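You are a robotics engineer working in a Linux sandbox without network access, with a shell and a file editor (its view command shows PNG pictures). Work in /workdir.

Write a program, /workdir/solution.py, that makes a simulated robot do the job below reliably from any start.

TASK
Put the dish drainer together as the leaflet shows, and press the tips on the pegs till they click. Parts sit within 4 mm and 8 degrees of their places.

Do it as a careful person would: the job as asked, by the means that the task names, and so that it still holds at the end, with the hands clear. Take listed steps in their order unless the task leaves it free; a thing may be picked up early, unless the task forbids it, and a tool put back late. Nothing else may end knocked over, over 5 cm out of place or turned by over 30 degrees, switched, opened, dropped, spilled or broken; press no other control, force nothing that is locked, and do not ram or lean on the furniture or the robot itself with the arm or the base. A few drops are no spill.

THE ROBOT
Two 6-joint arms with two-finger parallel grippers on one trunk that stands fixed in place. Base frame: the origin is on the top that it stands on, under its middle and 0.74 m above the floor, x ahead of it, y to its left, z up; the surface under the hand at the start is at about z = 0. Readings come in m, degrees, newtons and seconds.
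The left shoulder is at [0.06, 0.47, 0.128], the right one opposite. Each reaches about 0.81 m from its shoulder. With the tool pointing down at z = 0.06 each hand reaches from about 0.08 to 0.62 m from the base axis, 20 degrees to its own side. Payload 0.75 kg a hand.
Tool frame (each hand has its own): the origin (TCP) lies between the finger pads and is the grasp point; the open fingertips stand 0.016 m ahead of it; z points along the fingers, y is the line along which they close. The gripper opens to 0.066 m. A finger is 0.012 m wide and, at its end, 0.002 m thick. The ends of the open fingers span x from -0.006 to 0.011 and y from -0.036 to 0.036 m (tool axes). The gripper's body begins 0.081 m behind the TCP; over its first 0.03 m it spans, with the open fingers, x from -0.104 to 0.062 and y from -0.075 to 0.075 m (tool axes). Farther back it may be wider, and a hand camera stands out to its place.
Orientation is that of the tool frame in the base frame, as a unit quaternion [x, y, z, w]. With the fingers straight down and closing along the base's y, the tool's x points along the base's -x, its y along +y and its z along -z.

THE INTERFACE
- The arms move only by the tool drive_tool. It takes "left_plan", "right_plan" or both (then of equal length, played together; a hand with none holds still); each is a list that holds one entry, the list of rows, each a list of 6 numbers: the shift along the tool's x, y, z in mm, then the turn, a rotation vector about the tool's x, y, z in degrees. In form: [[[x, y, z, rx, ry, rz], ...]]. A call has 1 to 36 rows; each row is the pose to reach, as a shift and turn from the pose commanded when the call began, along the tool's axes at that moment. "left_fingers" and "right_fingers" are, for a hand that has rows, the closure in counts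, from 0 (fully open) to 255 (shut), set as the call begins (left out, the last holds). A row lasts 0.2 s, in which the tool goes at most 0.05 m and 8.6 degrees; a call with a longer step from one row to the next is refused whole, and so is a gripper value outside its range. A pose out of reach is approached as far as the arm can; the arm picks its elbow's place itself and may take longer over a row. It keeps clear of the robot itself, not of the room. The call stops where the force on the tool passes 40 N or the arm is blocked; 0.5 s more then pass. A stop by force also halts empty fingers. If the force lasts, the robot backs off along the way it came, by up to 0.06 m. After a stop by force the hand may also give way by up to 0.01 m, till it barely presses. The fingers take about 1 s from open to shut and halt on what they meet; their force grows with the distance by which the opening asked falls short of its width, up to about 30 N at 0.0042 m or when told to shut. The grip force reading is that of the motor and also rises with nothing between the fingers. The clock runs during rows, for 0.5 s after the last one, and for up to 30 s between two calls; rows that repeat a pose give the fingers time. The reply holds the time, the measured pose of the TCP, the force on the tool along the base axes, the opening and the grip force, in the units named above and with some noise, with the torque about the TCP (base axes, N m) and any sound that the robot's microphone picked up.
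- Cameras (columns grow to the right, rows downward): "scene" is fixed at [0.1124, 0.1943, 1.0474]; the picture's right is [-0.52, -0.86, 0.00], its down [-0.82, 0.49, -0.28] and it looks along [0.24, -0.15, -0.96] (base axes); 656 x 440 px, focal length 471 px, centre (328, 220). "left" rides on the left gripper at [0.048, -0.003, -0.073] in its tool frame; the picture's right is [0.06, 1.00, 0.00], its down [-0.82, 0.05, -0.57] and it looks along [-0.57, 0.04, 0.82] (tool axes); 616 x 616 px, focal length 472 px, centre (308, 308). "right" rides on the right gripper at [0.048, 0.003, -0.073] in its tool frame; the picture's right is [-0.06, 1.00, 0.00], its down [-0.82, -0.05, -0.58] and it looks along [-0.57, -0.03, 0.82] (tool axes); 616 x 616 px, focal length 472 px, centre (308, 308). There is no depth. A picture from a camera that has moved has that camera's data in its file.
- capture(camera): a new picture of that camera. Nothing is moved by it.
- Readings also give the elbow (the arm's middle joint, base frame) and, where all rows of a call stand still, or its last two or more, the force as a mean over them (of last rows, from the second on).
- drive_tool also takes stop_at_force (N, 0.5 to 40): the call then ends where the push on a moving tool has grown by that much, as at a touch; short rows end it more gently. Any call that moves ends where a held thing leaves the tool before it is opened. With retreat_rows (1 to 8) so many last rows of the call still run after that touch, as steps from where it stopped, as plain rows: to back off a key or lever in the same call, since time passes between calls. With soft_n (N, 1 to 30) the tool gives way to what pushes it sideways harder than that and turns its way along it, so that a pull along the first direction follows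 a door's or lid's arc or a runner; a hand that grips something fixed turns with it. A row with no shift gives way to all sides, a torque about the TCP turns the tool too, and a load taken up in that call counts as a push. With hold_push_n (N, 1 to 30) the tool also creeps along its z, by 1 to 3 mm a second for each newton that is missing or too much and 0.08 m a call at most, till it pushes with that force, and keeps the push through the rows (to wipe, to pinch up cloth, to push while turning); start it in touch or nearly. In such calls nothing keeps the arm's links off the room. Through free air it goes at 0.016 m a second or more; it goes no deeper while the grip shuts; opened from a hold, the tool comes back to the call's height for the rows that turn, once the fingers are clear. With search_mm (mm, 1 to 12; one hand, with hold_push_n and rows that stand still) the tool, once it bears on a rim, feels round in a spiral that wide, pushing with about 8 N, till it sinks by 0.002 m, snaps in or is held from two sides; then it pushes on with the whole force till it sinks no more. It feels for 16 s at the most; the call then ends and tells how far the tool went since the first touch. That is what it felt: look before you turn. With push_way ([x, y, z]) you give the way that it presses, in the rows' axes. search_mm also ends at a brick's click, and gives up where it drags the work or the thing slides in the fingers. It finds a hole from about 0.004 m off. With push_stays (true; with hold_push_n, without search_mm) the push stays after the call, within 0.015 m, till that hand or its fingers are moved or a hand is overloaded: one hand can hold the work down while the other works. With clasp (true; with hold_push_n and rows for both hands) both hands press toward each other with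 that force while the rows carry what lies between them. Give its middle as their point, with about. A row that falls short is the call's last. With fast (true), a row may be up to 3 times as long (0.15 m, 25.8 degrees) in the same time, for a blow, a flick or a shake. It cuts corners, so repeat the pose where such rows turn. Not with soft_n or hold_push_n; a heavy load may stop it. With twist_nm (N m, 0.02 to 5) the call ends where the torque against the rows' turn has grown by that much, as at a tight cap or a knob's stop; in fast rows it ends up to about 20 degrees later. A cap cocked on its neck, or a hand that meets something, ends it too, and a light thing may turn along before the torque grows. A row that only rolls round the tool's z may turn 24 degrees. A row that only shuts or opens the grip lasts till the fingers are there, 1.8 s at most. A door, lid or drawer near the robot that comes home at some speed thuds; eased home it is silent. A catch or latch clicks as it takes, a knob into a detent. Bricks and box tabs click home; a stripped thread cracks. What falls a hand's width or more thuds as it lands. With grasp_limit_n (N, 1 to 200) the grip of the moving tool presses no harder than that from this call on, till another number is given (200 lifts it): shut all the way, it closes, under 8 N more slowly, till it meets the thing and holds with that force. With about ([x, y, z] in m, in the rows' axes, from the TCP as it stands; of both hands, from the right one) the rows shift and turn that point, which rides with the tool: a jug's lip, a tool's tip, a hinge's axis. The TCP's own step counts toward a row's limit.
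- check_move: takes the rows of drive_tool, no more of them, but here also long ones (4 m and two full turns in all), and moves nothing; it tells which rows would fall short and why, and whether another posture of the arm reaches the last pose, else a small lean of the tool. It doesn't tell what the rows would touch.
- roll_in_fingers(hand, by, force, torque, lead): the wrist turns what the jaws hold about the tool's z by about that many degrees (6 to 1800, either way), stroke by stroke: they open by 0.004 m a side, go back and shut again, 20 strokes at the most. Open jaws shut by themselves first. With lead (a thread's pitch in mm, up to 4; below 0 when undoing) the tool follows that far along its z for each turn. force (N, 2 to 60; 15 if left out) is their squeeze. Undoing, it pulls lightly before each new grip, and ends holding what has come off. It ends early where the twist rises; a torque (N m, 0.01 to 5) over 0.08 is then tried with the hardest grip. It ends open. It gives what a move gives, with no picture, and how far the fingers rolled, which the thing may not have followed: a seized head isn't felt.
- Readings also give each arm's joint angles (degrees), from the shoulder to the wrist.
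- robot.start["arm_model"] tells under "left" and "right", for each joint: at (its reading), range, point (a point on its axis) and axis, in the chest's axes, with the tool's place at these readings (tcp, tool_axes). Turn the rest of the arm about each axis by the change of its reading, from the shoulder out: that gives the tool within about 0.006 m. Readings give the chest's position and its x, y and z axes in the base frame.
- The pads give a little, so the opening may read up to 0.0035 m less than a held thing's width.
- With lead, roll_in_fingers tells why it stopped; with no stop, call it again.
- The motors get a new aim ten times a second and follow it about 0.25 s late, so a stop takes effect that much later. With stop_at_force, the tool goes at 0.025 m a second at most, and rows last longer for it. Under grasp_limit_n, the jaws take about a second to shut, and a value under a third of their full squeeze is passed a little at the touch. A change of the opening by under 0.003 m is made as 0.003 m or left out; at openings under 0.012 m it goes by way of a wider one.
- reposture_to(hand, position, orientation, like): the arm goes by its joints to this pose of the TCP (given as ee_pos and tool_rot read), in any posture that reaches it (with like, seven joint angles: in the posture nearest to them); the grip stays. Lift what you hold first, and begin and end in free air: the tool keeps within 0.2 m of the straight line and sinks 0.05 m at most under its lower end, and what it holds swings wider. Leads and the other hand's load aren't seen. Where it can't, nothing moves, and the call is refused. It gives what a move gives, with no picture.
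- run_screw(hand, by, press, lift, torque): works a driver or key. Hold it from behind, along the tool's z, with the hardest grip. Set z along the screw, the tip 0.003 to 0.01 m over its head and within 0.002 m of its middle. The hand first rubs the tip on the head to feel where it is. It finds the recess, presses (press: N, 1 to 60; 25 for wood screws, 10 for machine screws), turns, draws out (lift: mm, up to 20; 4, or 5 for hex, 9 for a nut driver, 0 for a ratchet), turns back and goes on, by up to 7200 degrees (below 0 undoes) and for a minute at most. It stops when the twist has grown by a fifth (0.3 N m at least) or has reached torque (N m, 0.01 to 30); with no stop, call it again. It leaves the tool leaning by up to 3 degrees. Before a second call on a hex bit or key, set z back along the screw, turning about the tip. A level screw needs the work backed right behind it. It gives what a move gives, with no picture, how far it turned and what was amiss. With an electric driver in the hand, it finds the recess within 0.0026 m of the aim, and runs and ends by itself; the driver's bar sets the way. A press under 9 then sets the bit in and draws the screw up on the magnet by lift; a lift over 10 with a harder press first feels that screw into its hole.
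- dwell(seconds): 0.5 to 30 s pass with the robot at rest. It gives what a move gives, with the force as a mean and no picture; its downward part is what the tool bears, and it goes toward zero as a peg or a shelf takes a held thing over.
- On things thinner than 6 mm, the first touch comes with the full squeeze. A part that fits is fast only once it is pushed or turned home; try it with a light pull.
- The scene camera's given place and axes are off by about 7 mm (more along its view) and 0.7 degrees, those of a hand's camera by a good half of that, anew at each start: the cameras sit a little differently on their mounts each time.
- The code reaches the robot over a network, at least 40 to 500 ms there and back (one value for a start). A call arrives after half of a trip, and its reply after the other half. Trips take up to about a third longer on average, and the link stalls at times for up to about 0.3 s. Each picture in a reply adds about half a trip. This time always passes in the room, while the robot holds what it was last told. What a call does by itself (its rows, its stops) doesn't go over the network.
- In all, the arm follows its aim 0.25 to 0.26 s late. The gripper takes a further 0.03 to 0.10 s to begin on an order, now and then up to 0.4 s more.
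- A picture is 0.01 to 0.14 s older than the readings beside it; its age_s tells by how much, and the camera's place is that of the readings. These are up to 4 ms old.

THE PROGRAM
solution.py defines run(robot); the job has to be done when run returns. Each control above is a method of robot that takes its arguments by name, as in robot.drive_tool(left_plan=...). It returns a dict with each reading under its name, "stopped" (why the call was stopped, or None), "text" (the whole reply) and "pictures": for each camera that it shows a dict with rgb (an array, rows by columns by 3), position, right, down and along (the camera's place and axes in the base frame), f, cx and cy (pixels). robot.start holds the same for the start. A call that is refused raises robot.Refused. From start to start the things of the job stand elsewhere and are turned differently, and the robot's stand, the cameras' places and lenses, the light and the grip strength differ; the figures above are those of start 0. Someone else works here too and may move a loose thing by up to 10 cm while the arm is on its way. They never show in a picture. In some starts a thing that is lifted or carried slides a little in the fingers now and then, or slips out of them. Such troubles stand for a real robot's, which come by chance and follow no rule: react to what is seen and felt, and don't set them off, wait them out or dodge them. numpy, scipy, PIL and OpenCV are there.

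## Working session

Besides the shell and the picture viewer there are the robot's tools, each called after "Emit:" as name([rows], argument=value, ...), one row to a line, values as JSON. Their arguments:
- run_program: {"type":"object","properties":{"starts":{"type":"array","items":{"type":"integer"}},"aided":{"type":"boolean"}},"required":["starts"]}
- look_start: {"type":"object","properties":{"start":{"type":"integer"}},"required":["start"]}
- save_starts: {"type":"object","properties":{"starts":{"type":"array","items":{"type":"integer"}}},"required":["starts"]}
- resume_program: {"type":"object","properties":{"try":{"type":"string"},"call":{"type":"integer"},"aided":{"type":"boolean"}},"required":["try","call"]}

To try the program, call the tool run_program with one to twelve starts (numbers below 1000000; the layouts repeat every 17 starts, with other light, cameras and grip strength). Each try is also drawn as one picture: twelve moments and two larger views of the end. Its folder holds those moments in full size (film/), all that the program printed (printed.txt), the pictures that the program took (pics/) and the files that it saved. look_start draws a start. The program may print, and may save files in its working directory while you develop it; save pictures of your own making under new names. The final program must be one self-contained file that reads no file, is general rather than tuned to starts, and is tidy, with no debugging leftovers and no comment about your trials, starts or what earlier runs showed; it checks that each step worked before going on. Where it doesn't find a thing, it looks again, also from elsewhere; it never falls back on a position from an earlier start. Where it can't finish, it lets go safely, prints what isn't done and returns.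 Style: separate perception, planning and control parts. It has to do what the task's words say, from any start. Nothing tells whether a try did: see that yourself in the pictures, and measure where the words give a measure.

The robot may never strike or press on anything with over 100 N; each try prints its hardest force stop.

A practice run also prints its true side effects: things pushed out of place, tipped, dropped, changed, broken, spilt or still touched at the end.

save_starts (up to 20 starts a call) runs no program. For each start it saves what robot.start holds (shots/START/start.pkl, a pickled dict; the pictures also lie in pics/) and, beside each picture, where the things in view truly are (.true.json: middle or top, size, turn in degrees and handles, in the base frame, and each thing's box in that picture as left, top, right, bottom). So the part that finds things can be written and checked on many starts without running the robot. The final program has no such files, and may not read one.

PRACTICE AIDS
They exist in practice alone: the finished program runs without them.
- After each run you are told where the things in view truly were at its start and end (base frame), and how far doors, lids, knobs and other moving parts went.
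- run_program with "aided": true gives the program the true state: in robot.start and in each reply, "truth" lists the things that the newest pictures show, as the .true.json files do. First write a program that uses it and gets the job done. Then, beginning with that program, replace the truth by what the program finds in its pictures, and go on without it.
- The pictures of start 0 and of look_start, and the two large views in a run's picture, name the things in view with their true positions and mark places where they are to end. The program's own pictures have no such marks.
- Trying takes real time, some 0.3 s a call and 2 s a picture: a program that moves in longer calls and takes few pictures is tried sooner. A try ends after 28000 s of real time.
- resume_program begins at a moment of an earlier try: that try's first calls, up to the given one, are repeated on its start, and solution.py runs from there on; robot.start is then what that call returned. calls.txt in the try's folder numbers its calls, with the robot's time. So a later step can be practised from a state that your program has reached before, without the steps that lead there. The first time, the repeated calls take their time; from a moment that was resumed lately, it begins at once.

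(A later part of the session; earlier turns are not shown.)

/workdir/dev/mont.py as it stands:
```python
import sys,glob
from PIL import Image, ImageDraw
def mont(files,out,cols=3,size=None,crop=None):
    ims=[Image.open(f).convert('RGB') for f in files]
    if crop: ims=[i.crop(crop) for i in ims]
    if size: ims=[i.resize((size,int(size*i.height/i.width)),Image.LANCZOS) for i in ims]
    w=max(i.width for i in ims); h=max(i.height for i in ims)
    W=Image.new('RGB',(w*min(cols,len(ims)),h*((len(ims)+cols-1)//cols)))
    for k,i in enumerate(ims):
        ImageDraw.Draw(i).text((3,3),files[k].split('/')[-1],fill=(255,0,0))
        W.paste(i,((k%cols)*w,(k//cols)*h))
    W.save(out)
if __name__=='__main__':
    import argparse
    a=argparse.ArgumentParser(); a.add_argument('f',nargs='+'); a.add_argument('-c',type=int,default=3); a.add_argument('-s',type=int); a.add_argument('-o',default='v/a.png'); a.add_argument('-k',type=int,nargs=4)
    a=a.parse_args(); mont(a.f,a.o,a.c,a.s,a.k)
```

View /workdir/v/a.png

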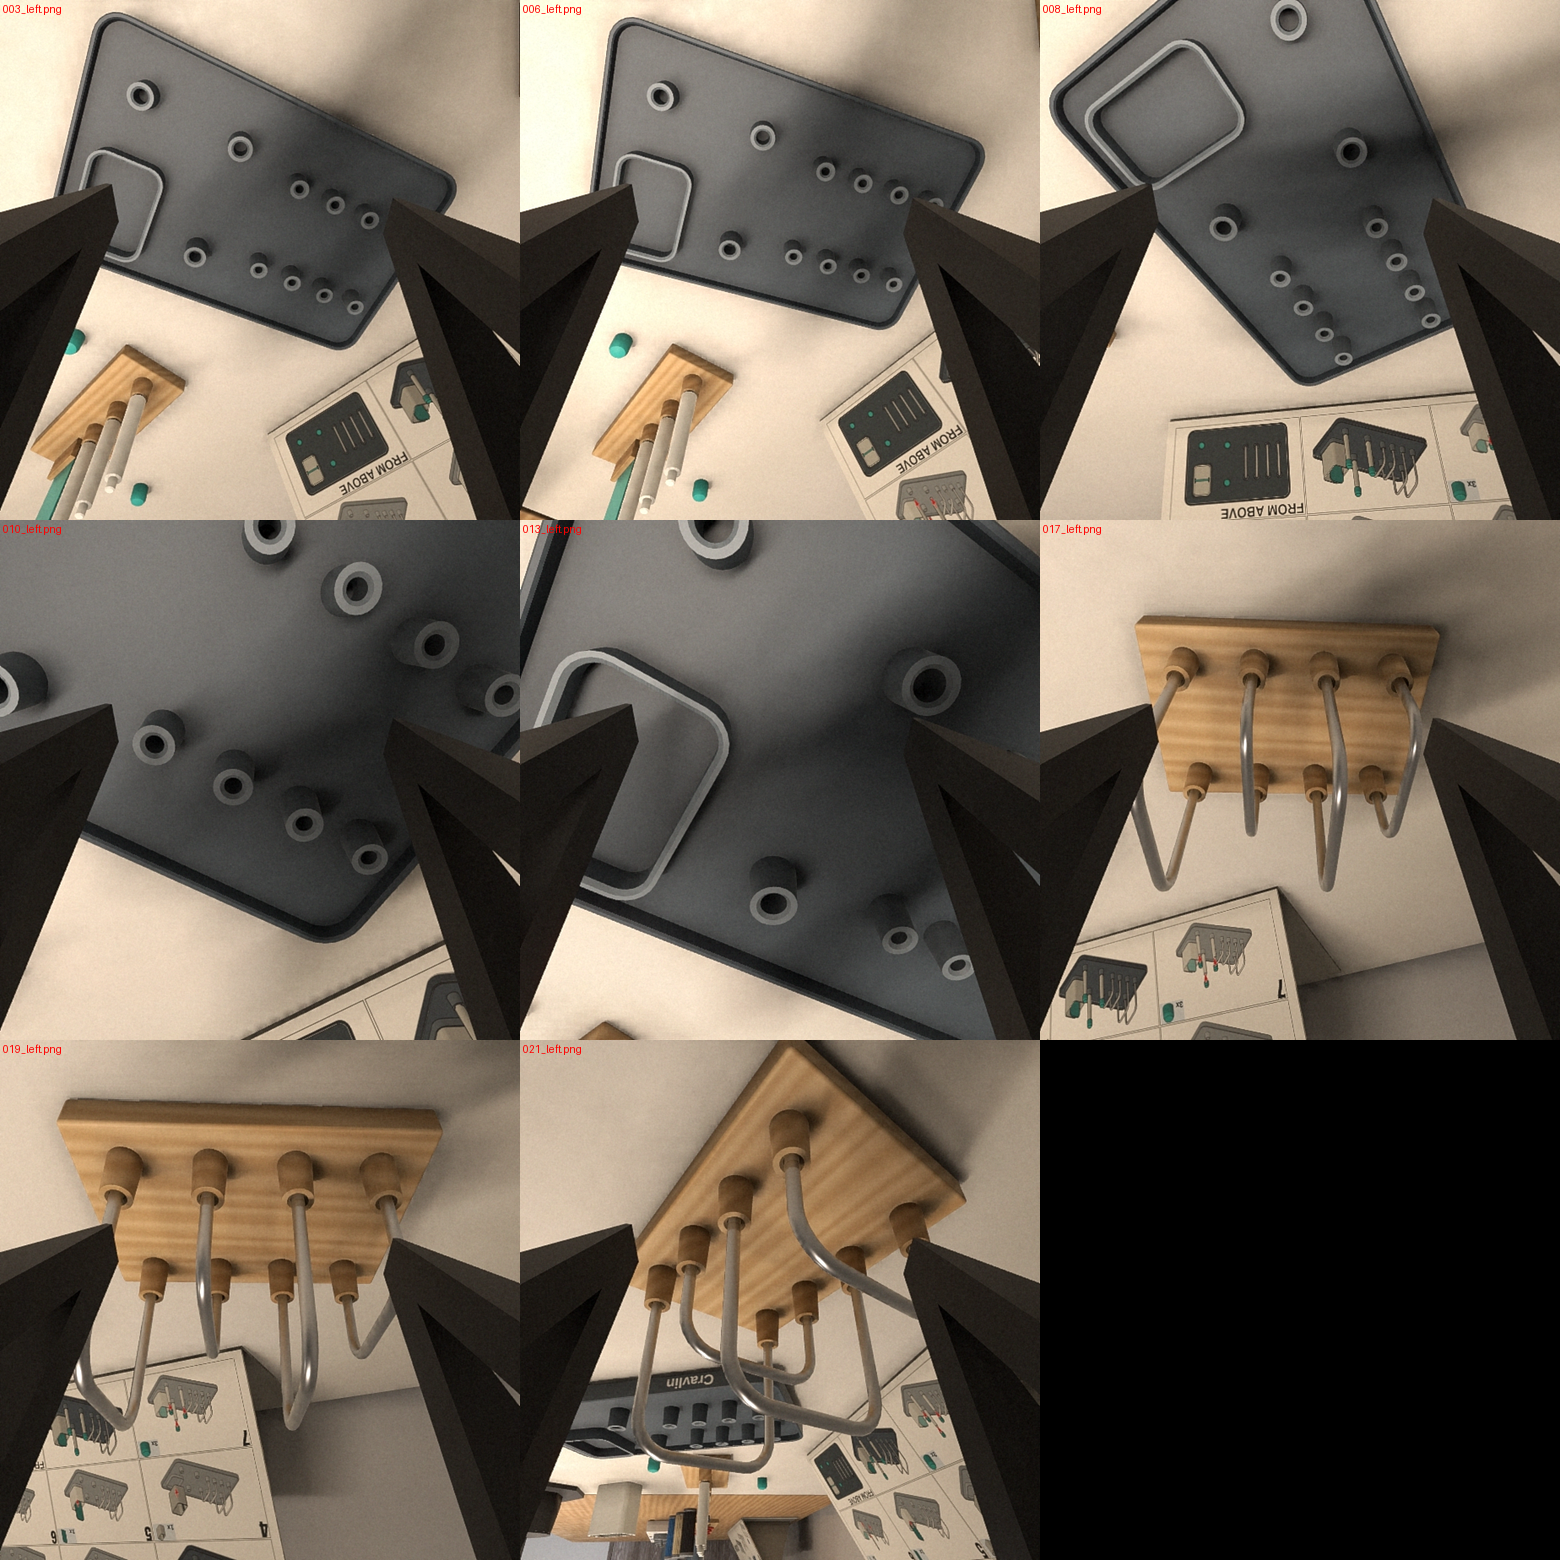

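View /workdir/v/b.png

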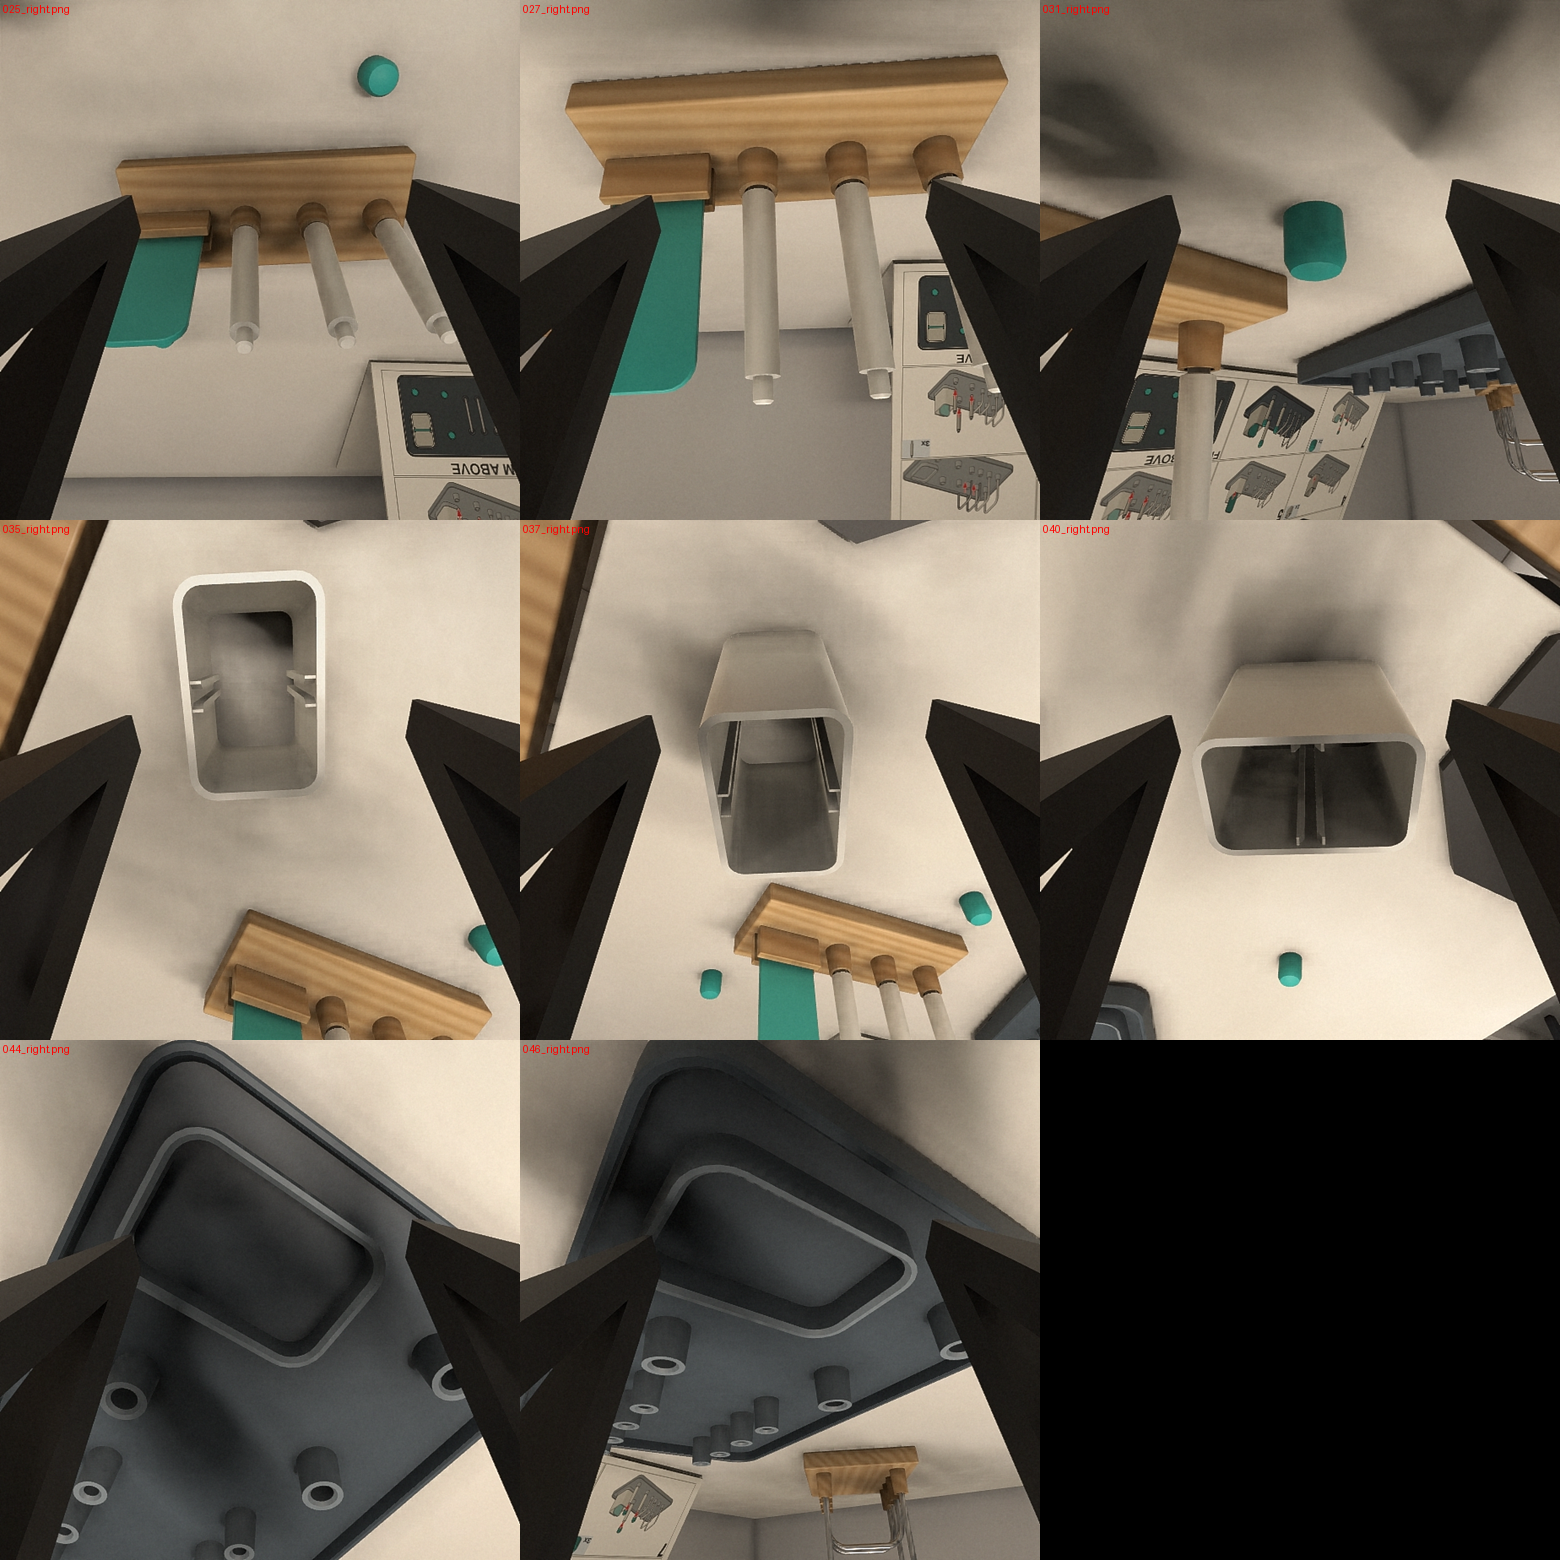

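```bash
cd /workdir; cat > dev/u.py <<'EOF'
import numpy as np, cv2, json, glob, pickle
from scipy.spatial.transform import Rotation as Rot
np.set_printoptions(precision=4, suppress=True, linewidth=200)
def load(path):
    d=json.load(open(path[:-4]+'.json'))
    d={k:(np.array(v) if isinstance(v,list) else v) for k,v in d.items()}
    d['rgb']=cv2.imread(path)[...,::-1].copy()
    return d
def camT(p):
    T=np.eye(4); T[:3,:3]=Rot.from_matrix(np.c_[p['right'],p['down'],p['along']]).as_matrix(); T[:3,3]=p['position']; return T
def flat(x,y,yaw,z=0):
    T=np.eye(4); T[:3,:3]=Rot.from_euler('z',yaw,degrees=True).as_matrix(); T[:3,3]=x,y,z; return T
def proj(p,M,P):
    Q=P@M[:3,:3].T+M[:3,3]
    return np.stack([p['cx']+p['f']*Q[...,0]/Q[...,2],p['cy']+p['f']*Q[...,1]/Q[...,2]],-1)
def rectify(p,M,z,xr,yr,res):
    X,Y=np.meshgrid(np.arange(xr[0],xr[1],res),np.arange(yr[1],yr[0],-res))
    uv=proj(p,M,np.stack([X,Y,X*0+z],-1)).astype('f4')
    return cv2.remap(p['rgb'],uv[...,0],uv[...,1],cv2.INTER_CUBIC)
def save(im,name='a'):
    cv2.imwrite(f'/workdir/v/{name}.png',im[...,::-1] if im.ndim==3 else im)
def grid(ims,cols):
    h=max(i.shape[0] for i in ims); w=max(i.shape[1] for i in ims)
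    W=np.zeros((h*((len(ims)+cols-1)//cols),w*min(cols,len(ims)),3),'u1')
    for k,i in enumerate(ims):
        if i.ndim==2: i=np.dstack([i]*3)
        W[k//cols*h:k//cols*h+i.shape[0],k%cols*w:k%cols*w+i.shape[1]]=i
    return W
EOF
cd dev; python3 - <<'EOF'
from u import *
p=load('../runs/004_start0/pics/006_left.png')
M=np.linalg.inv(camT(p))@flat(.345,.037,-157)
im=rectify(p,M,0.034,(-.2,.2),(-.15,.15),0.0005)
im=(255*(im/255.)**0.7).astype('u1')
for i in range(0,800,100): cv2.line(im,(i,0),(i,600),(255,0,0),1)
for i in range(0,600,100): cv2.line(im,(0,i),(800,i),(255,0,0),1)
q=load('../runs/004_start0/pics/013_left.png'); r=load('../runs/004_start0/pics/010_left.png')
g=lambda a:cv2.resize((255*(a/255.)**0.6).astype('u1'),None,fx=2.5,fy=2.5,interpolation=cv2.INTER_CUBIC)
save(np.hstack([im,np.vstack([g(q['rgb'][0:120,160:320]),g(r['rgb'][25:145,350:510])])]))
EOF
```

```text
(no output)
```

View /workdir/v/a.png

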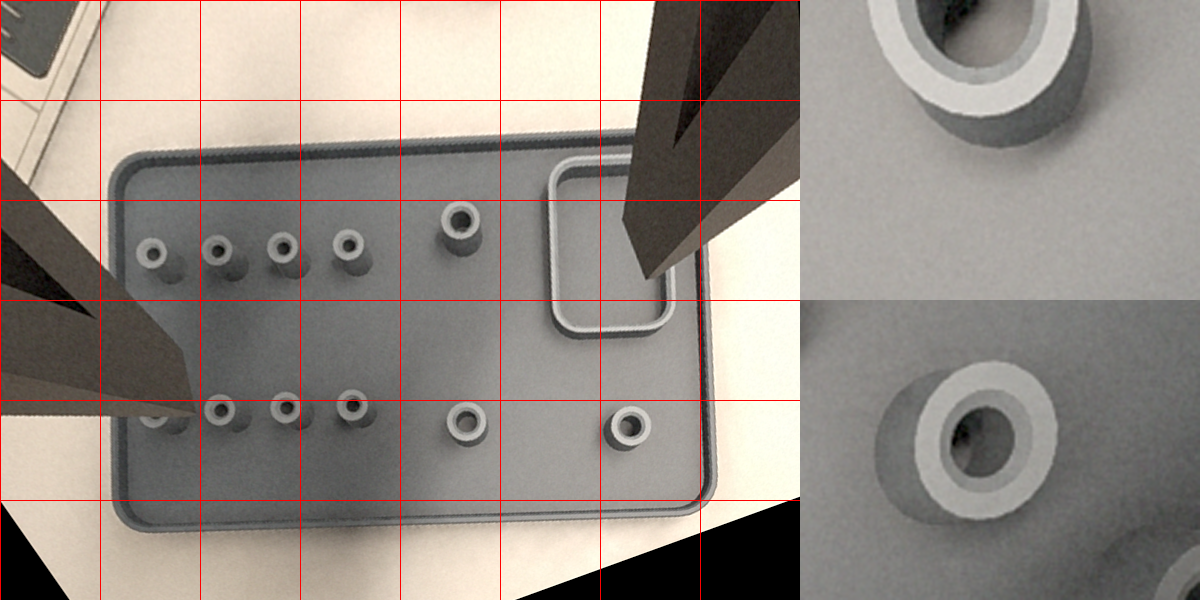

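```bash
cd /workdir
mkdir -p src; cat > src/a_geometry.py <<'EOF'
import numpy as np
import cv2
from scipy.spatial.transform import Rotation

MM = 0.001
UP = np.array([0.0, 0.0, 1.0])


# ======================================================================================
# Geometry: poses are 4 x 4 matrices; small motions are (shift, rotation vector).
# ======================================================================================

def pose(position=(0, 0, 0), rotation=None):
    T = np.eye(4)
    T[:3, 3] = position
    if rotation is not None:
        T[:3, :3] = rotation
    return T


def turn(vector):
    return cv2.Rodrigues(np.asarray(vector, float))[0]


def turn_vector(R):
    return Rotation.from_matrix(R[:3, :3]).as_rotvec()


def spin(axis, degrees):
    return pose(rotation=turn(np.eye(3)['xyz'.index(axis)] * np.radians(degrees)))


def upright(x, y, yaw=0.0, z=0.0):
    return pose((x, y, z)) @ spin('z', yaw)


def yaw_of(T):
    return np.degrees(np.arctan2(T[1, 0], T[0, 0]))


def lean_of(T):
    return np.degrees(np.arccos(np.clip(T[2, 2], -1, 1)))


def inverse(T):
    return pose(-T[:3, :3].T @ T[:3, 3], T[:3, :3].T)


def apply(T, points):
    return np.asarray(points) @ T[:3, :3].T + T[:3, 3]


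def motion(step):
    return pose(step[:3], turn(step[3:]))


def step_of(T):
    return np.r_[T[:3, 3], turn_vector(T)]


def cross_matrix(v):
    return np.array([[0, -v[2], v[1]], [v[2], 0, -v[0]], [-v[1], v[0], 0]])


def adjoint(T):
    """Carries a small motion given in T's own frame into the frame that T is given in."""
    A = np.zeros((6, 6))
    A[:3, :3] = A[3:, 3:] = T[:3, :3]
    A[:3, 3:] = cross_matrix(T[:3, 3]) @ T[:3, :3]
    return A


def unit(v):
    v = np.asarray(v, float)
    return v / np.maximum(np.linalg.norm(v, axis=-1, keepdims=True), 1e-12)


def spread(shift_mm, turn_degrees):
    """Covariance of a pose from its standard deviations."""
    sigma = np.r_[np.broadcast_to(shift_mm, 3) * MM, np.radians(np.broadcast_to(turn_degrees, 3))]
    return np.diag(sigma ** 2)
EOF
cat > dev/shapes0.py <<'EOF'
import sys; sys.path.insert(0,'/workdir/src')
from a_geometry import *

def circle(radius, z, centre=(0, 0), n=32):
    a = np.linspace(0, 2 * np.pi, n, endpoint=False)
    return np.c_[centre[0] + radius * np.cos(a), centre[1] + radius * np.sin(a), np.full(n, z)]

def rounded(length, width, radius, z, centre=(0, 0), n=8):
    points = []
    for k, (sx, sy) in enumerate(((1, 1), (-1, 1), (-1, -1), (1, -1))):
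        a = (k + np.linspace(0, 1, n)) * np.pi / 2 if n > 1 else np.array([(k + 0.5) * np.pi / 2])
        points.append(np.c_[centre[0] + sx * (length / 2 - radius) + radius * np.cos(a),
                            centre[1] + sy * (width / 2 - radius) + radius * np.sin(a), np.full(n, z)])
    return np.vstack(points)

class Loft:
    """A surface through closed rings (in mm), each anticlockwise about the way from the first ring to the second."""
    def __init__(self, rings, used=None, pitch=2.0, counts=None):
        V = np.array(rings, float) * MM
        W = np.roll(V, -1, 1)
        self.vertices = V.reshape(-1, 3)
        quads = np.stack([V[:-1], W[:-1], W[1:], V[1:]], 2)
        normals = unit(np.cross(quads[:, :, 2] - quads[:, :, 0], quads[:, :, 3] - quads[:, :, 1]))
        self.quads, self.normals = quads.reshape(-1, 4, 3), normals.reshape(-1, 3)
        # edges: start, end, normal of the face to its left, to its right
        a = np.vstack([V[1:-1].reshape(-1, 3), V[:-1].reshape(-1, 3)])
        b = np.vstack([W[1:-1].reshape(-1, 3), V[1:].reshape(-1, 3)])
        left = np.vstack([normals[1:].reshape(-1, 3), np.roll(normals, 1, 1).reshape(-1, 3)])
        right = np.vstack([normals[:-1].reshape(-1, 3), normals.reshape(-1, 3)])
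        K=V.shape[1]
        ring = np.r_[np.repeat(np.arange(1,len(V)-1),K), -np.repeat(np.arange(1,len(V)),K)]
        length = np.linalg.norm(b - a, axis=1)
        count = np.where(length > 1e-6, np.maximum(1, np.round(length / (pitch * MM))), 0).astype(int) if counts is None else counts
        self.counts=count
        i = np.repeat(np.arange(len(a)), count)
        along = (np.arange(len(i)) - np.repeat(np.cumsum(count) - count, count) + 0.5) / count[i]
        self.points = a[i] + along[:, None] * (b - a)[i]
        self.tangents = unit(b - a)[i]
        self.left, self.right = left[i], right[i]
        self.span = (length / np.maximum(count, 1))[i]
        self.ring=ring[i]
        self.sharp = (self.left * self.right).sum(1) < np.cos(np.radians(25))
        self.convex = (np.cross(self.left, self.right) * self.tangents).sum(1) > 0

class Shape:
    def __init__(self, lofts):
        self.lofts = lofts
        for k in 'points tangents left right span sharp convex ring'.split():
            setattr(self, k, np.concatenate([getattr(l, k) for l in lofts]))
        self.loft=np.concatenate([np.full(len(l.points),i) for i,l in enumerate(lofts)])
    def edges(self, M):
        eye = inverse(M)[:3, 3]
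        ray = unit(eye - self.points)
        a, b = (ray * self.left).sum(1), (ray * self.right).sum(1)
        outline = (a * b < 0) & self.convex
        crease = self.sharp & (a > 0.05) & (b > 0.05)
        return np.flatnonzero(outline | crease), outline
    def hides(self, M, Q, slack=0.001):
        hidden = np.zeros(len(Q), bool)
        uv = Q[:, :2] / np.maximum(Q[:, 2:], 1e-3)
        dist=np.linalg.norm(Q,axis=1)
        for l in self.lofts:
            V = apply(M, l.vertices)
            near = ~hidden
            if V[:, 2].max() < 0.005: continue
            if V[:, 2].min() > 0.005:
                w = V[:, :2] / V[:, 2:]
                near &= ((uv >= w.min(0)) & (uv <= w.max(0))).all(1)
            if not near.any(): continue
            C, n = apply(M, l.quads), l.normals @ M[:3, :3].T
            d = (C[:, 0] * n).sum(1)
            front = d < -1e-9
            C, n, d = C[front], n[front], d[front]
            q = Q[near]
            hit = (q @ n.T) * (1 - slack / dist[near, None]) < d
            for k in range(4):
                hit &= q @ np.cross(C[:, k], C[:, (k + 1) % 4]).T <= 1e-15
            hidden[near] = hit.any(1)
        return hidden

def lathe(profile, centre=(0, 0), n=32, **kw):
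    return Loft([circle(r, z, centre, n) for r, z in profile], **kw)
def walls(profile, length, width, radius, centre=(0, 0), n=8, **kw):
    """profile: (inset, z); an inset of None closes the face."""
    return Loft([rounded(0,0,0,z,centre,n) if i is None else rounded(length - 2 * i, width - 2 * i, max(radius - i, 0.01), z, centre, n) for i, z in profile], **kw)
EOF
cat > dev/meas.py <<'EOF'
from u import *
from shapes0 import *
from scipy.optimize import least_squares
def fingermask(p):
    left = p['side']=='left'
    m=np.zeros(p['rgb'].shape[:2],'u1')
    if p['side']=='scene': return m
    polys=[[(0,240),(138,208),(150,262),(5,620),(0,620)],[(616,280),(460,224),(447,280),(550,620),(616,620)]] if left else [[(0,280),(162,222),(176,275),(65,620),(0,620)],[(616,240),(484,203),(472,260),(610,620),(616,620)]]
    for q in polys: cv2.fillPoly(m,[np.array(q)],1)
    return m
def ld(path):
    p=load(path); p['side']=path.split('_')[-1][:-4]; p['mask']=fingermask(p); p['g']=cv2.GaussianBlur(p['rgb'].astype('f4'),(0,0),0.6); return p
def visible(p,M,S,others=()):
    i,out=S.edges(M); Q=apply(M,S.points[i]); uv=proj(p,M,S.points[i]); h,w=p['mask'].shape
    ok=(Q[:,2]>0.02)&(uv[:,0]>4)&(uv[:,0]<w-5)&(uv[:,1]>4)&(uv[:,1]<h-5)
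    i,Q,uv=i[ok],Q[ok],uv[ok]
    ok=(p['mask'][uv[:,1].astype(int),uv[:,0].astype(int)]==0)&~S.hides(M,Q)
    for So,Mo in others: ok&=~So.hides(Mo,Q)
    return i[ok]
def match(p,M,S,i,L):
    uv=proj(p,M,S.points[i]); t=unit(proj(p,M,S.points[i]+1e-4*S.tangents[i])-uv); n=np.c_[-t[:,1],t[:,0]]
    s=np.arange(-L-1.5,L+1.6,0.5)
    prof=0
    for k in (-1,0,1):
        X=(uv[:,None]+s[None,:,None]*n[:,None]+k*t[:,None]).astype('f4')
        prof=prof+cv2.remap(p['g'],X[...,0],X[...,1],cv2.INTER_CUBIC,borderMode=cv2.BORDER_REPLICATE)/3
    g=np.linalg.norm(prof[:,2:]-prof[:,:-2],axis=2)/1.73; mean=prof[:,1:-1].mean(2); s=s[1:-1]
    pk=(g[:,1:-1]>=g[:,:-2])&(g[:,1:-1]>g[:,2:])
    st=g[:,1:-1]/(mean[:,1:-1]+20)
    sc=pk*np.minimum(st,0.08)*np.exp(-0.5*(s[1:-1]/(0.6*L))**2)
    j=sc.argmax(1); r=np.arange(len(j)); a,b,c=g[r,j],g[r,j+1],g[r,j+2]
    off=s[j+1]+0.25*(a-c)/np.minimum(a-2*b+c,-1e-6)
    w=np.clip((st[r,j]-0.015)/0.04,0,1)*pk[r,j]
    return uv+off[:,None]*n,n,w
def fitpose(p,M,S,Ls=(14,10,7,5,4,3,2,2),others=(),sel=None):
    for L in Ls:
        i=visible(p,M,S,others)
        if sel is not None: i=i[sel[i]]
        x,n,w=match(p,M,S,i,L)
        f=lambda d:np.r_[w*((proj(p,M@motion(d),S.points[i])-x)*n).sum(1),d[:3]*100,d[3:]*20]
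        M=M@motion(least_squares(f,np.zeros(6),loss='cauchy',f_scale=L/4,x_scale=[.001]*3+[.01]*3,max_nfev=15).x)
    return M
def draw(p,M,S,i=None,k=2,im=None,col=(255,0,0),gam=0.7):
    if im is None: im=cv2.resize((255*(p['rgb']/255.)**gam).astype('u1'),None,fx=k,fy=k,interpolation=cv2.INTER_CUBIC)
    if i is None: i=visible(p,M,S)
    for u,v in (proj(p,M,S.points[i])+0.5)*k-0.5: cv2.circle(im,(int(round(u)),int(round(v))),0 if k<2 else 1,col,-1)
    return im
def bundle(pics,Ms,make,par,free,Ls=(4,3,2,2),intr=False,verbose=True):
    """fit dimensions `free` of par, and poses"""
    par=dict(par); Ms=list(Ms); K=np.zeros(4)
    for L in Ls:
        S=make(par,None); counts=[l.counts for l in S.lofts]
        D=[(make({**par,k:par[k]+0.01},counts).points-S.points)/0.01 for k in free]
        obs=[]
        for p,M in zip(pics,Ms):
            i=visible(p,M,S); obs.append((i,)+match(p,M,S,i,L))
        nf=len(free); nv=len(pics)
        def f(d,raw=False):
            P=S.points+sum(a*b for a,b in zip(d[:nf],D)); out=[]
            for k,(p,M,(i,x,n,w)) in enumerate(zip(pics,Ms,obs)):
                uv=proj(p,M@motion(d[nf+6*k:nf+6*k+6]*[.001,.001,.001,.01,.01,.01]),P[i])
                if intr:
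                    c=np.array([p['cx'],p['cy']]); e=(uv-c)/p['f']; kk=d[-4:]
                    uv=c+kk[:2]+p['f']*e*(1+.01*kk[2]+.01*kk[3]*(e**2).sum(1,keepdims=True))
                out.append(w*((uv-x)*n).sum(1))
            return out if raw else np.concatenate(out+[d*0.05])
        r=least_squares(f,np.zeros(nf+6*nv+(4 if intr else 0)),loss='cauchy',f_scale=L/5,max_nfev=12)
        for k,a in zip(free,r.x): par[k]+=a
        if not intr: Ms=[M@motion(r.x[nf+6*k:nf+6*k+6]*[.001,.001,.001,.01,.01,.01]) for k,M in enumerate(Ms)]
    if verbose:
        print({k:round(float(v),2) for k,v in par.items()})
        print('med res',[round(float(np.median(np.abs(e[o[3]>.9]))),2) for e,o in zip(f(r.x,True),obs)], r.x[-4:] if intr else '')
    return par,Ms
def mk(specs,counts):
    return Shape([fn(*a,counts=None if counts is None else counts[k],**kw) for k,(fn,a,kw) in enumerate(specs)])
def base(d,counts=None):
    L=[(walls,([(None,0),(0,0),(0,d['rimz']),(d['rimw'],d['rimz']),(d['rimw'],d['floor']),(None,d['floor'])],310,d['W'],d['rad']),dict(pitch=4))]
    for k in range(4):
        for s in (1,-1): L.append((lathe,([(d['hr'],d['floor']),(d['hr'],d['top']),(d['hc'],d['top']),(d['hi'],d['top']-d['hd']),(d['hi'],d['floor'])],(d['hx']+k*d['hp'],d['hy0']+s*d['hy'])),{}))
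    for k in 'abc': L.append((lathe,([(d['pr'],d['floor']),(d['pr'],d['ptop']),(d['pc'],d['ptop']),(d['pi'],d['ptop']-d['pd']),(d['pi'],d['floor'])],(d[k+'x'],d[k+'y'])),{}))
    L.append((walls,([(0,d['floor']),(0,d['fz']),(d['fw'],d['fz']),(d['fw'],d['floor'])],d['fl'],d['fb'],d['fr'],(d['fx'],d['fy'])),{}))
    return mk(L,counts)
EOF
cd dev; cat > m1.py <<'EOF'
from meas import *
par=dict(rimz=20,rimw=4,floor=14,W=200,rad=18,hr=8,top=34,hc=5,hi=3.7,hd=1.3,hx=-120,hp=33,hy=40,hy0=0,pr=10,ptop=34,pc=6.5,pi=5,pd=1.5,ax=35,ay=50,bx=35,by=-52,cx=115,cy=-56,fz=26,fw=4,fl=64,fb=92,fr=14,fx=110,fy=40)
p=ld('../runs/004_start0/pics/006_left.png')
M=np.linalg.inv(camT(p))@flat(.345,.037,-157)
# initial from the rectified picture
src=np.array([[-120,40,34],[-21,40,34],[-21,-40,34],[35,50,34],[35,-52,34],[115,-56,34]])*MM
dst=np.array([[151,253],[348,244],[353,405],[460,219],[466,422],[630,425]]); dst=np.c_[-.2+dst[:,0]*.0005,.15-dst[:,1]*.0005,np.full(6,.034)]
x=proj(p,M,dst)
M=M@motion(least_squares(lambda d:np.r_[(proj(p,M@motion(d),src)-x).ravel(),d[3:]*30],np.zeros(6)).x)
S=base(par); M=fitpose(p,M,S,(6,4,3))
save(draw(p,M,S)[:850])
corr=camT(p)@M
pickle.dump((par,corr),open('b0.pkl','wb'))
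EOF
python3 m1.py
```

```text
(no output)
```

View /workdir/v/a.png

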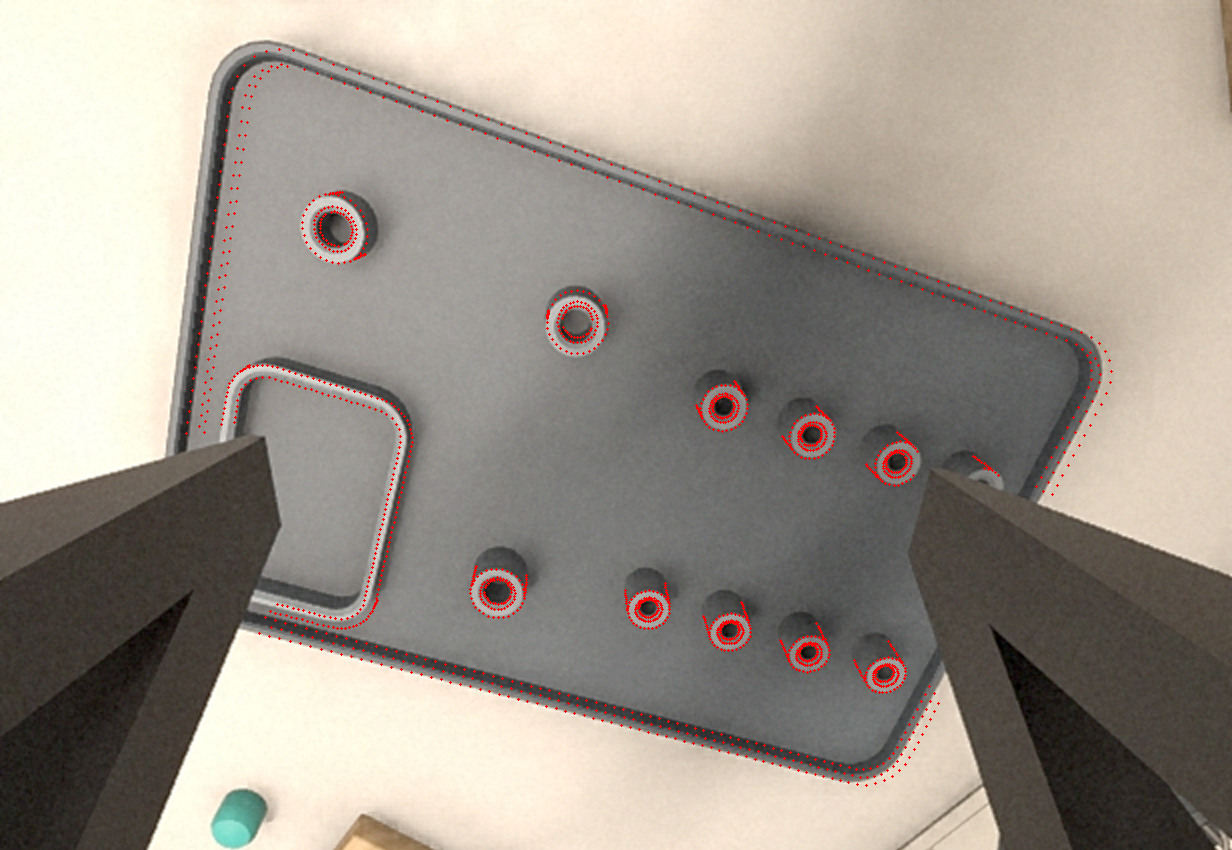

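```bash
cd /workdir/dev; cat > m2.py <<'EOF'
from meas import *
par,W=pickle.load(open('b0.pkl','rb'))
for k in ('hx','ax','bx','cx','fx'): par[k]-=6
W=W@pose((.006,0,0)); par.update(rimz=18,floor=12,fy=38,fl=63,fb=91)
def coarse(p,M,S,R=40):
    # 2-D shift search
    g=p['g'].mean(2); gx,gy=cv2.Sobel(g,cv2.CV_32F,1,0)/8,cv2.Sobel(g,cv2.CV_32F,0,1)/8
    gx,gy=gx/(g+20),gy/(g+20); m=np.hypot(gx,gy)+1e-9; s=np.minimum(m,.05)/m**2
    A=cv2.GaussianBlur(np.dstack([s*(gx*gx-gy*gy),s*2*gx*gy]).astype('f4'),(0,0),2)
    i=visible(p,M,S); uv=proj(p,M,S.points[i]); t=unit(proj(p,M,S.points[i]+1e-4*S.tangents[i])-uv)
    T=np.zeros_like(A); np.add.at(T,(uv[:,1].astype(int),uv[:,0].astype(int)),S.span[i,None]*np.c_[t[:,1]**2-t[:,0]**2,-2*t[:,0]*t[:,1]])
    c=cv2.matchTemplate(cv2.copyMakeBorder(A,R,R,R,R,cv2.BORDER_CONSTANT),T,cv2.TM_CCORR)
    v,u=np.unravel_index(c.argmax(),c.shape); z=np.median(apply(M,S.points[i])[:,2])
    return pose(((u-R)*z/p['f'],(v-R)*z/p['f'],0))@M
if __name__=='__main__':
  S=base(par)
  names=['003_left','006_left','008_left','010_left','013_left','044_right','046_right','000_left']
  pics=[ld(f'../runs/004_start0/pics/{n}.png') for n in names]
  Ms=[]
  for p in pics:
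    M=inverse(camT(p))@(W if p['side']=='left' else flat(.345,.037,-157))
    M=coarse(p,M,S,60); Ms.append(fitpose(p,M,S))
  free=[k for k in par if k not in ('top','hy0')]
  par,Ms=bundle(pics,Ms,base,par,[k for k in free if k not in ('W','hc','hi','hd','pc','pi','pd','hr','pr')],(7,5,4,3))
  par,Ms=bundle(pics,Ms,base,par,free,(3,2,2))
  S=base(par)
  pickle.dump((par,Ms),open('b1.pkl','wb'))
  save(grid([draw(p,M,S,k=1)[:470] for p,M in zip(pics,Ms)],3))
  for p,M in zip(pics,Ms):
    T=camT(p)@M; print(p['side'],T[:3,3]*1000,np.degrees(turn_vector(T@spin('z',157))))
EOF
time python3 m2.py
```

```text
{'rimz': 21.4, 'rimw': 3.14, 'floor': 13.18, 'W': 200.0, 'rad': 18.19, 'hr': 8.0, 'top': 34.0, 'hc': 5.0, 'hi': 3.7, 'hd': 1.3, 'hx': -128.61, 'hp': 33.66, 'hy': 40.67, 'hy0': 0.0, 'pr': 10.0, 'ptop': 34.2, 'pc': 6.5, 'pi': 5.0, 'pd': 1.5, 'ax': 29.24, 'ay': 50.77, 'bx': 28.97, 'by': -50.93, 'cx': 110.51, 'cy': -55.86, 'fz': 27.78, 'fw': 3.61, 'fl': 63.22, 'fb': 90.83, 'fr': 14.91, 'fx': 104.47, 'fy': 38.56}
med res [0.39, 0.42, 0.44, 0.59, 0.72, 0.61, 0.59, 0.43] 
{'rimz': 21.67, 'rimw': 3.93, 'floor': 13.41, 'W': 201.88, 'rad': 17.84, 'hr': 7.82, 'top': 34.0, 'hc': 5.11, 'hi': 3.51, 'hd': 1.68, 'hx': -129.45, 'hp': 33.64, 'hy': 40.77, 'hy0': 0.0, 'pr': 9.75, 'ptop': 34.05, 'pc': 7.06, 'pi': 5.46, 'pd': 1.59, 'ax': 28.57, 'ay': 50.89, 'bx': 28.56, 'by': -50.99, 'cx': 110.07, 'cy': -56.08, 'fz': 27.91, 'fw': 3.71, 'fl': 63.98, 'fb': 90.93, 'fr': 15.05, 'fx': 104.14, 'fy': 38.64}
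med res [0.17, 0.16, 0.13, 0.16, 0.17, 0.14, 0.28, 0.15] 
left [337.6086  45.8441  -1.8378] [0.8067 2.1504 1.8078]
left [336.9723  45.9162  -1.601 ] [0.8012 2.1224 1.7784]
left [340.3466  47.2604  -0.5027] [0.8612 2.2019 2.0101]
left [339.1677  40.2527   6.5145] [0.7472 2.2485 1.9414]
left [343.7977  43.4716   3.8814] [1.1874 2.1046 2.2426]
right [346.7076  38.9957  -1.241 ] [-1.0888 -1.375  -0.3262]
right [344.1006  40.433   -0.497 ] [-0.8135 -0.6519  0.104 ]
left [338.1067  42.3312   1.8544] [0.3575 2.3534 2.0356]
real	0m18.051s
user	0m33.410s
sys	0m0.235s
```

View /workdir/v/a.png

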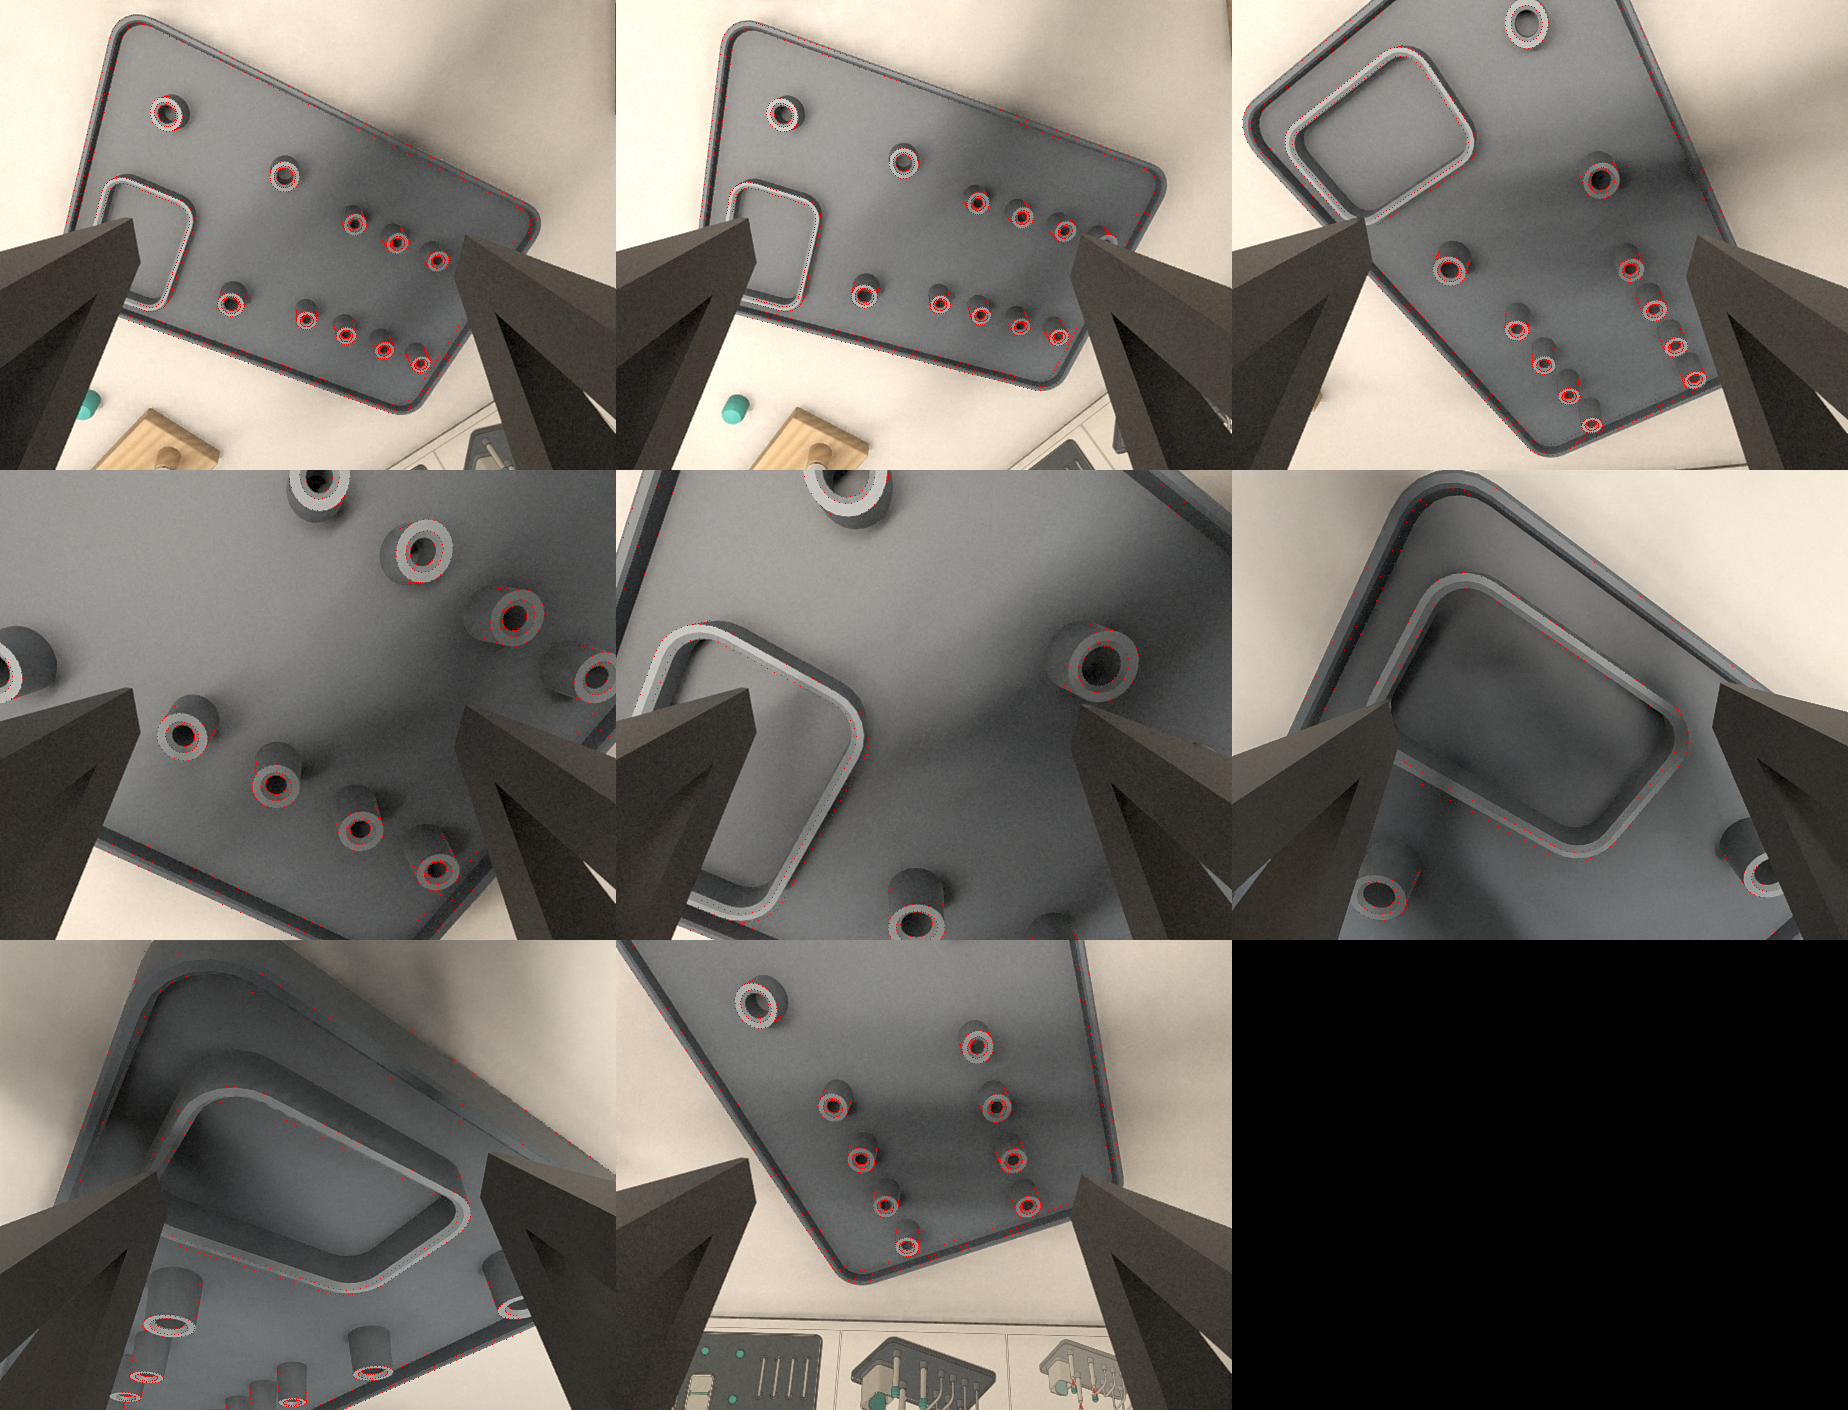

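```bash
cd /workdir/dev; cat > m3.py <<'EOF'
from m2 import *
par,Ms=pickle.load(open('b1.pkl','rb'))
k=40/40.77
for a in par:
    if a not in ('top','ptop','fz','rimz','floor'): par[a]*=k
for a in ('hx','ax','bx','cx','fx'): par[a]-=1
par.update(W=200,rimw=3.5,rimz=22,floor=14)
for M in Ms: M[:3,3]*=k
Ms=[M@pose((.001,0,-.0006)) for M in Ms]
names=['003_left','006_left','008_left','010_left','013_left','044_right','046_right','000_left']
pics=[ld(f'../runs/004_start0/pics/{n}.png') for n in names]
S=base(par); Ms=[fitpose(p,M,S,(3,2),sel=S.loft>0) for p,M in zip(pics,Ms)]
free=[k for k in par if k not in ('top',)]
par,Ms=bundle(pics,Ms,base,par,free,(3,2,2,1.5))
bundle(pics,Ms,base,par,free,(1.5,),intr=True)
pickle.dump((par,Ms),open('b2.pkl','wb'))
S=base(par)
save(grid([draw(pics[0],Ms[0],S)[:560,100:700],draw(pics[6],Ms[6],S)[:560,100:700]],2))
EOF
export OMP_NUM_THREADS=1; time python3 m3.py
```

```text
{'rimz': 21.38, 'rimw': 2.99, 'floor': 12.48, 'W': 198.28, 'rad': 20.01, 'hr': 7.62, 'top': 34.0, 'hc': 4.99, 'hi': 3.42, 'hd': 1.59, 'hx': -125.95, 'hp': 32.77, 'hy': 39.73, 'hy0': 0.09, 'pr': 9.49, 'ptop': 34.05, 'pc': 6.87, 'pi': 5.32, 'pd': 1.55, 'ax': 27.99, 'ay': 49.68, 'bx': 27.95, 'by': -49.61, 'cx': 107.31, 'cy': -54.6, 'fz': 28.08, 'fw': 3.59, 'fl': 62.29, 'fb': 88.5, 'fr': 14.65, 'fx': 101.6, 'fy': 37.67}
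med res [0.3, 0.31, 0.34, 0.76, 0.39, 0.4, 0.34, 0.42] 
{'rimz': 21.31, 'rimw': 3.25, 'floor': 12.58, 'W': 198.05, 'rad': 19.85, 'hr': 7.6, 'top': 34.0, 'hc': 4.98, 'hi': 3.41, 'hd': 1.59, 'hx': -125.76, 'hp': 32.72, 'hy': 39.67, 'hy0': 0.15, 'pr': 9.48, 'ptop': 34.05, 'pc': 6.86, 'pi': 5.31, 'pd': 1.55, 'ax': 27.93, 'ay': 49.65, 'bx': 27.88, 'by': -49.44, 'cx': 107.12, 'cy': -54.42, 'fz': 28.1, 'fw': 3.59, 'fl': 62.2, 'fb': 88.29, 'fr': 14.62, 'fx': 101.4, 'fy': 37.67}
med res [0.16, 0.16, 0.14, 0.13, 0.13, 0.12, 0.2, 0.12] [-0.0194 -0.4697 -0.1239 -0.1258]
real	0m9.237s
user	0m9.024s
sys	0m0.212s
```

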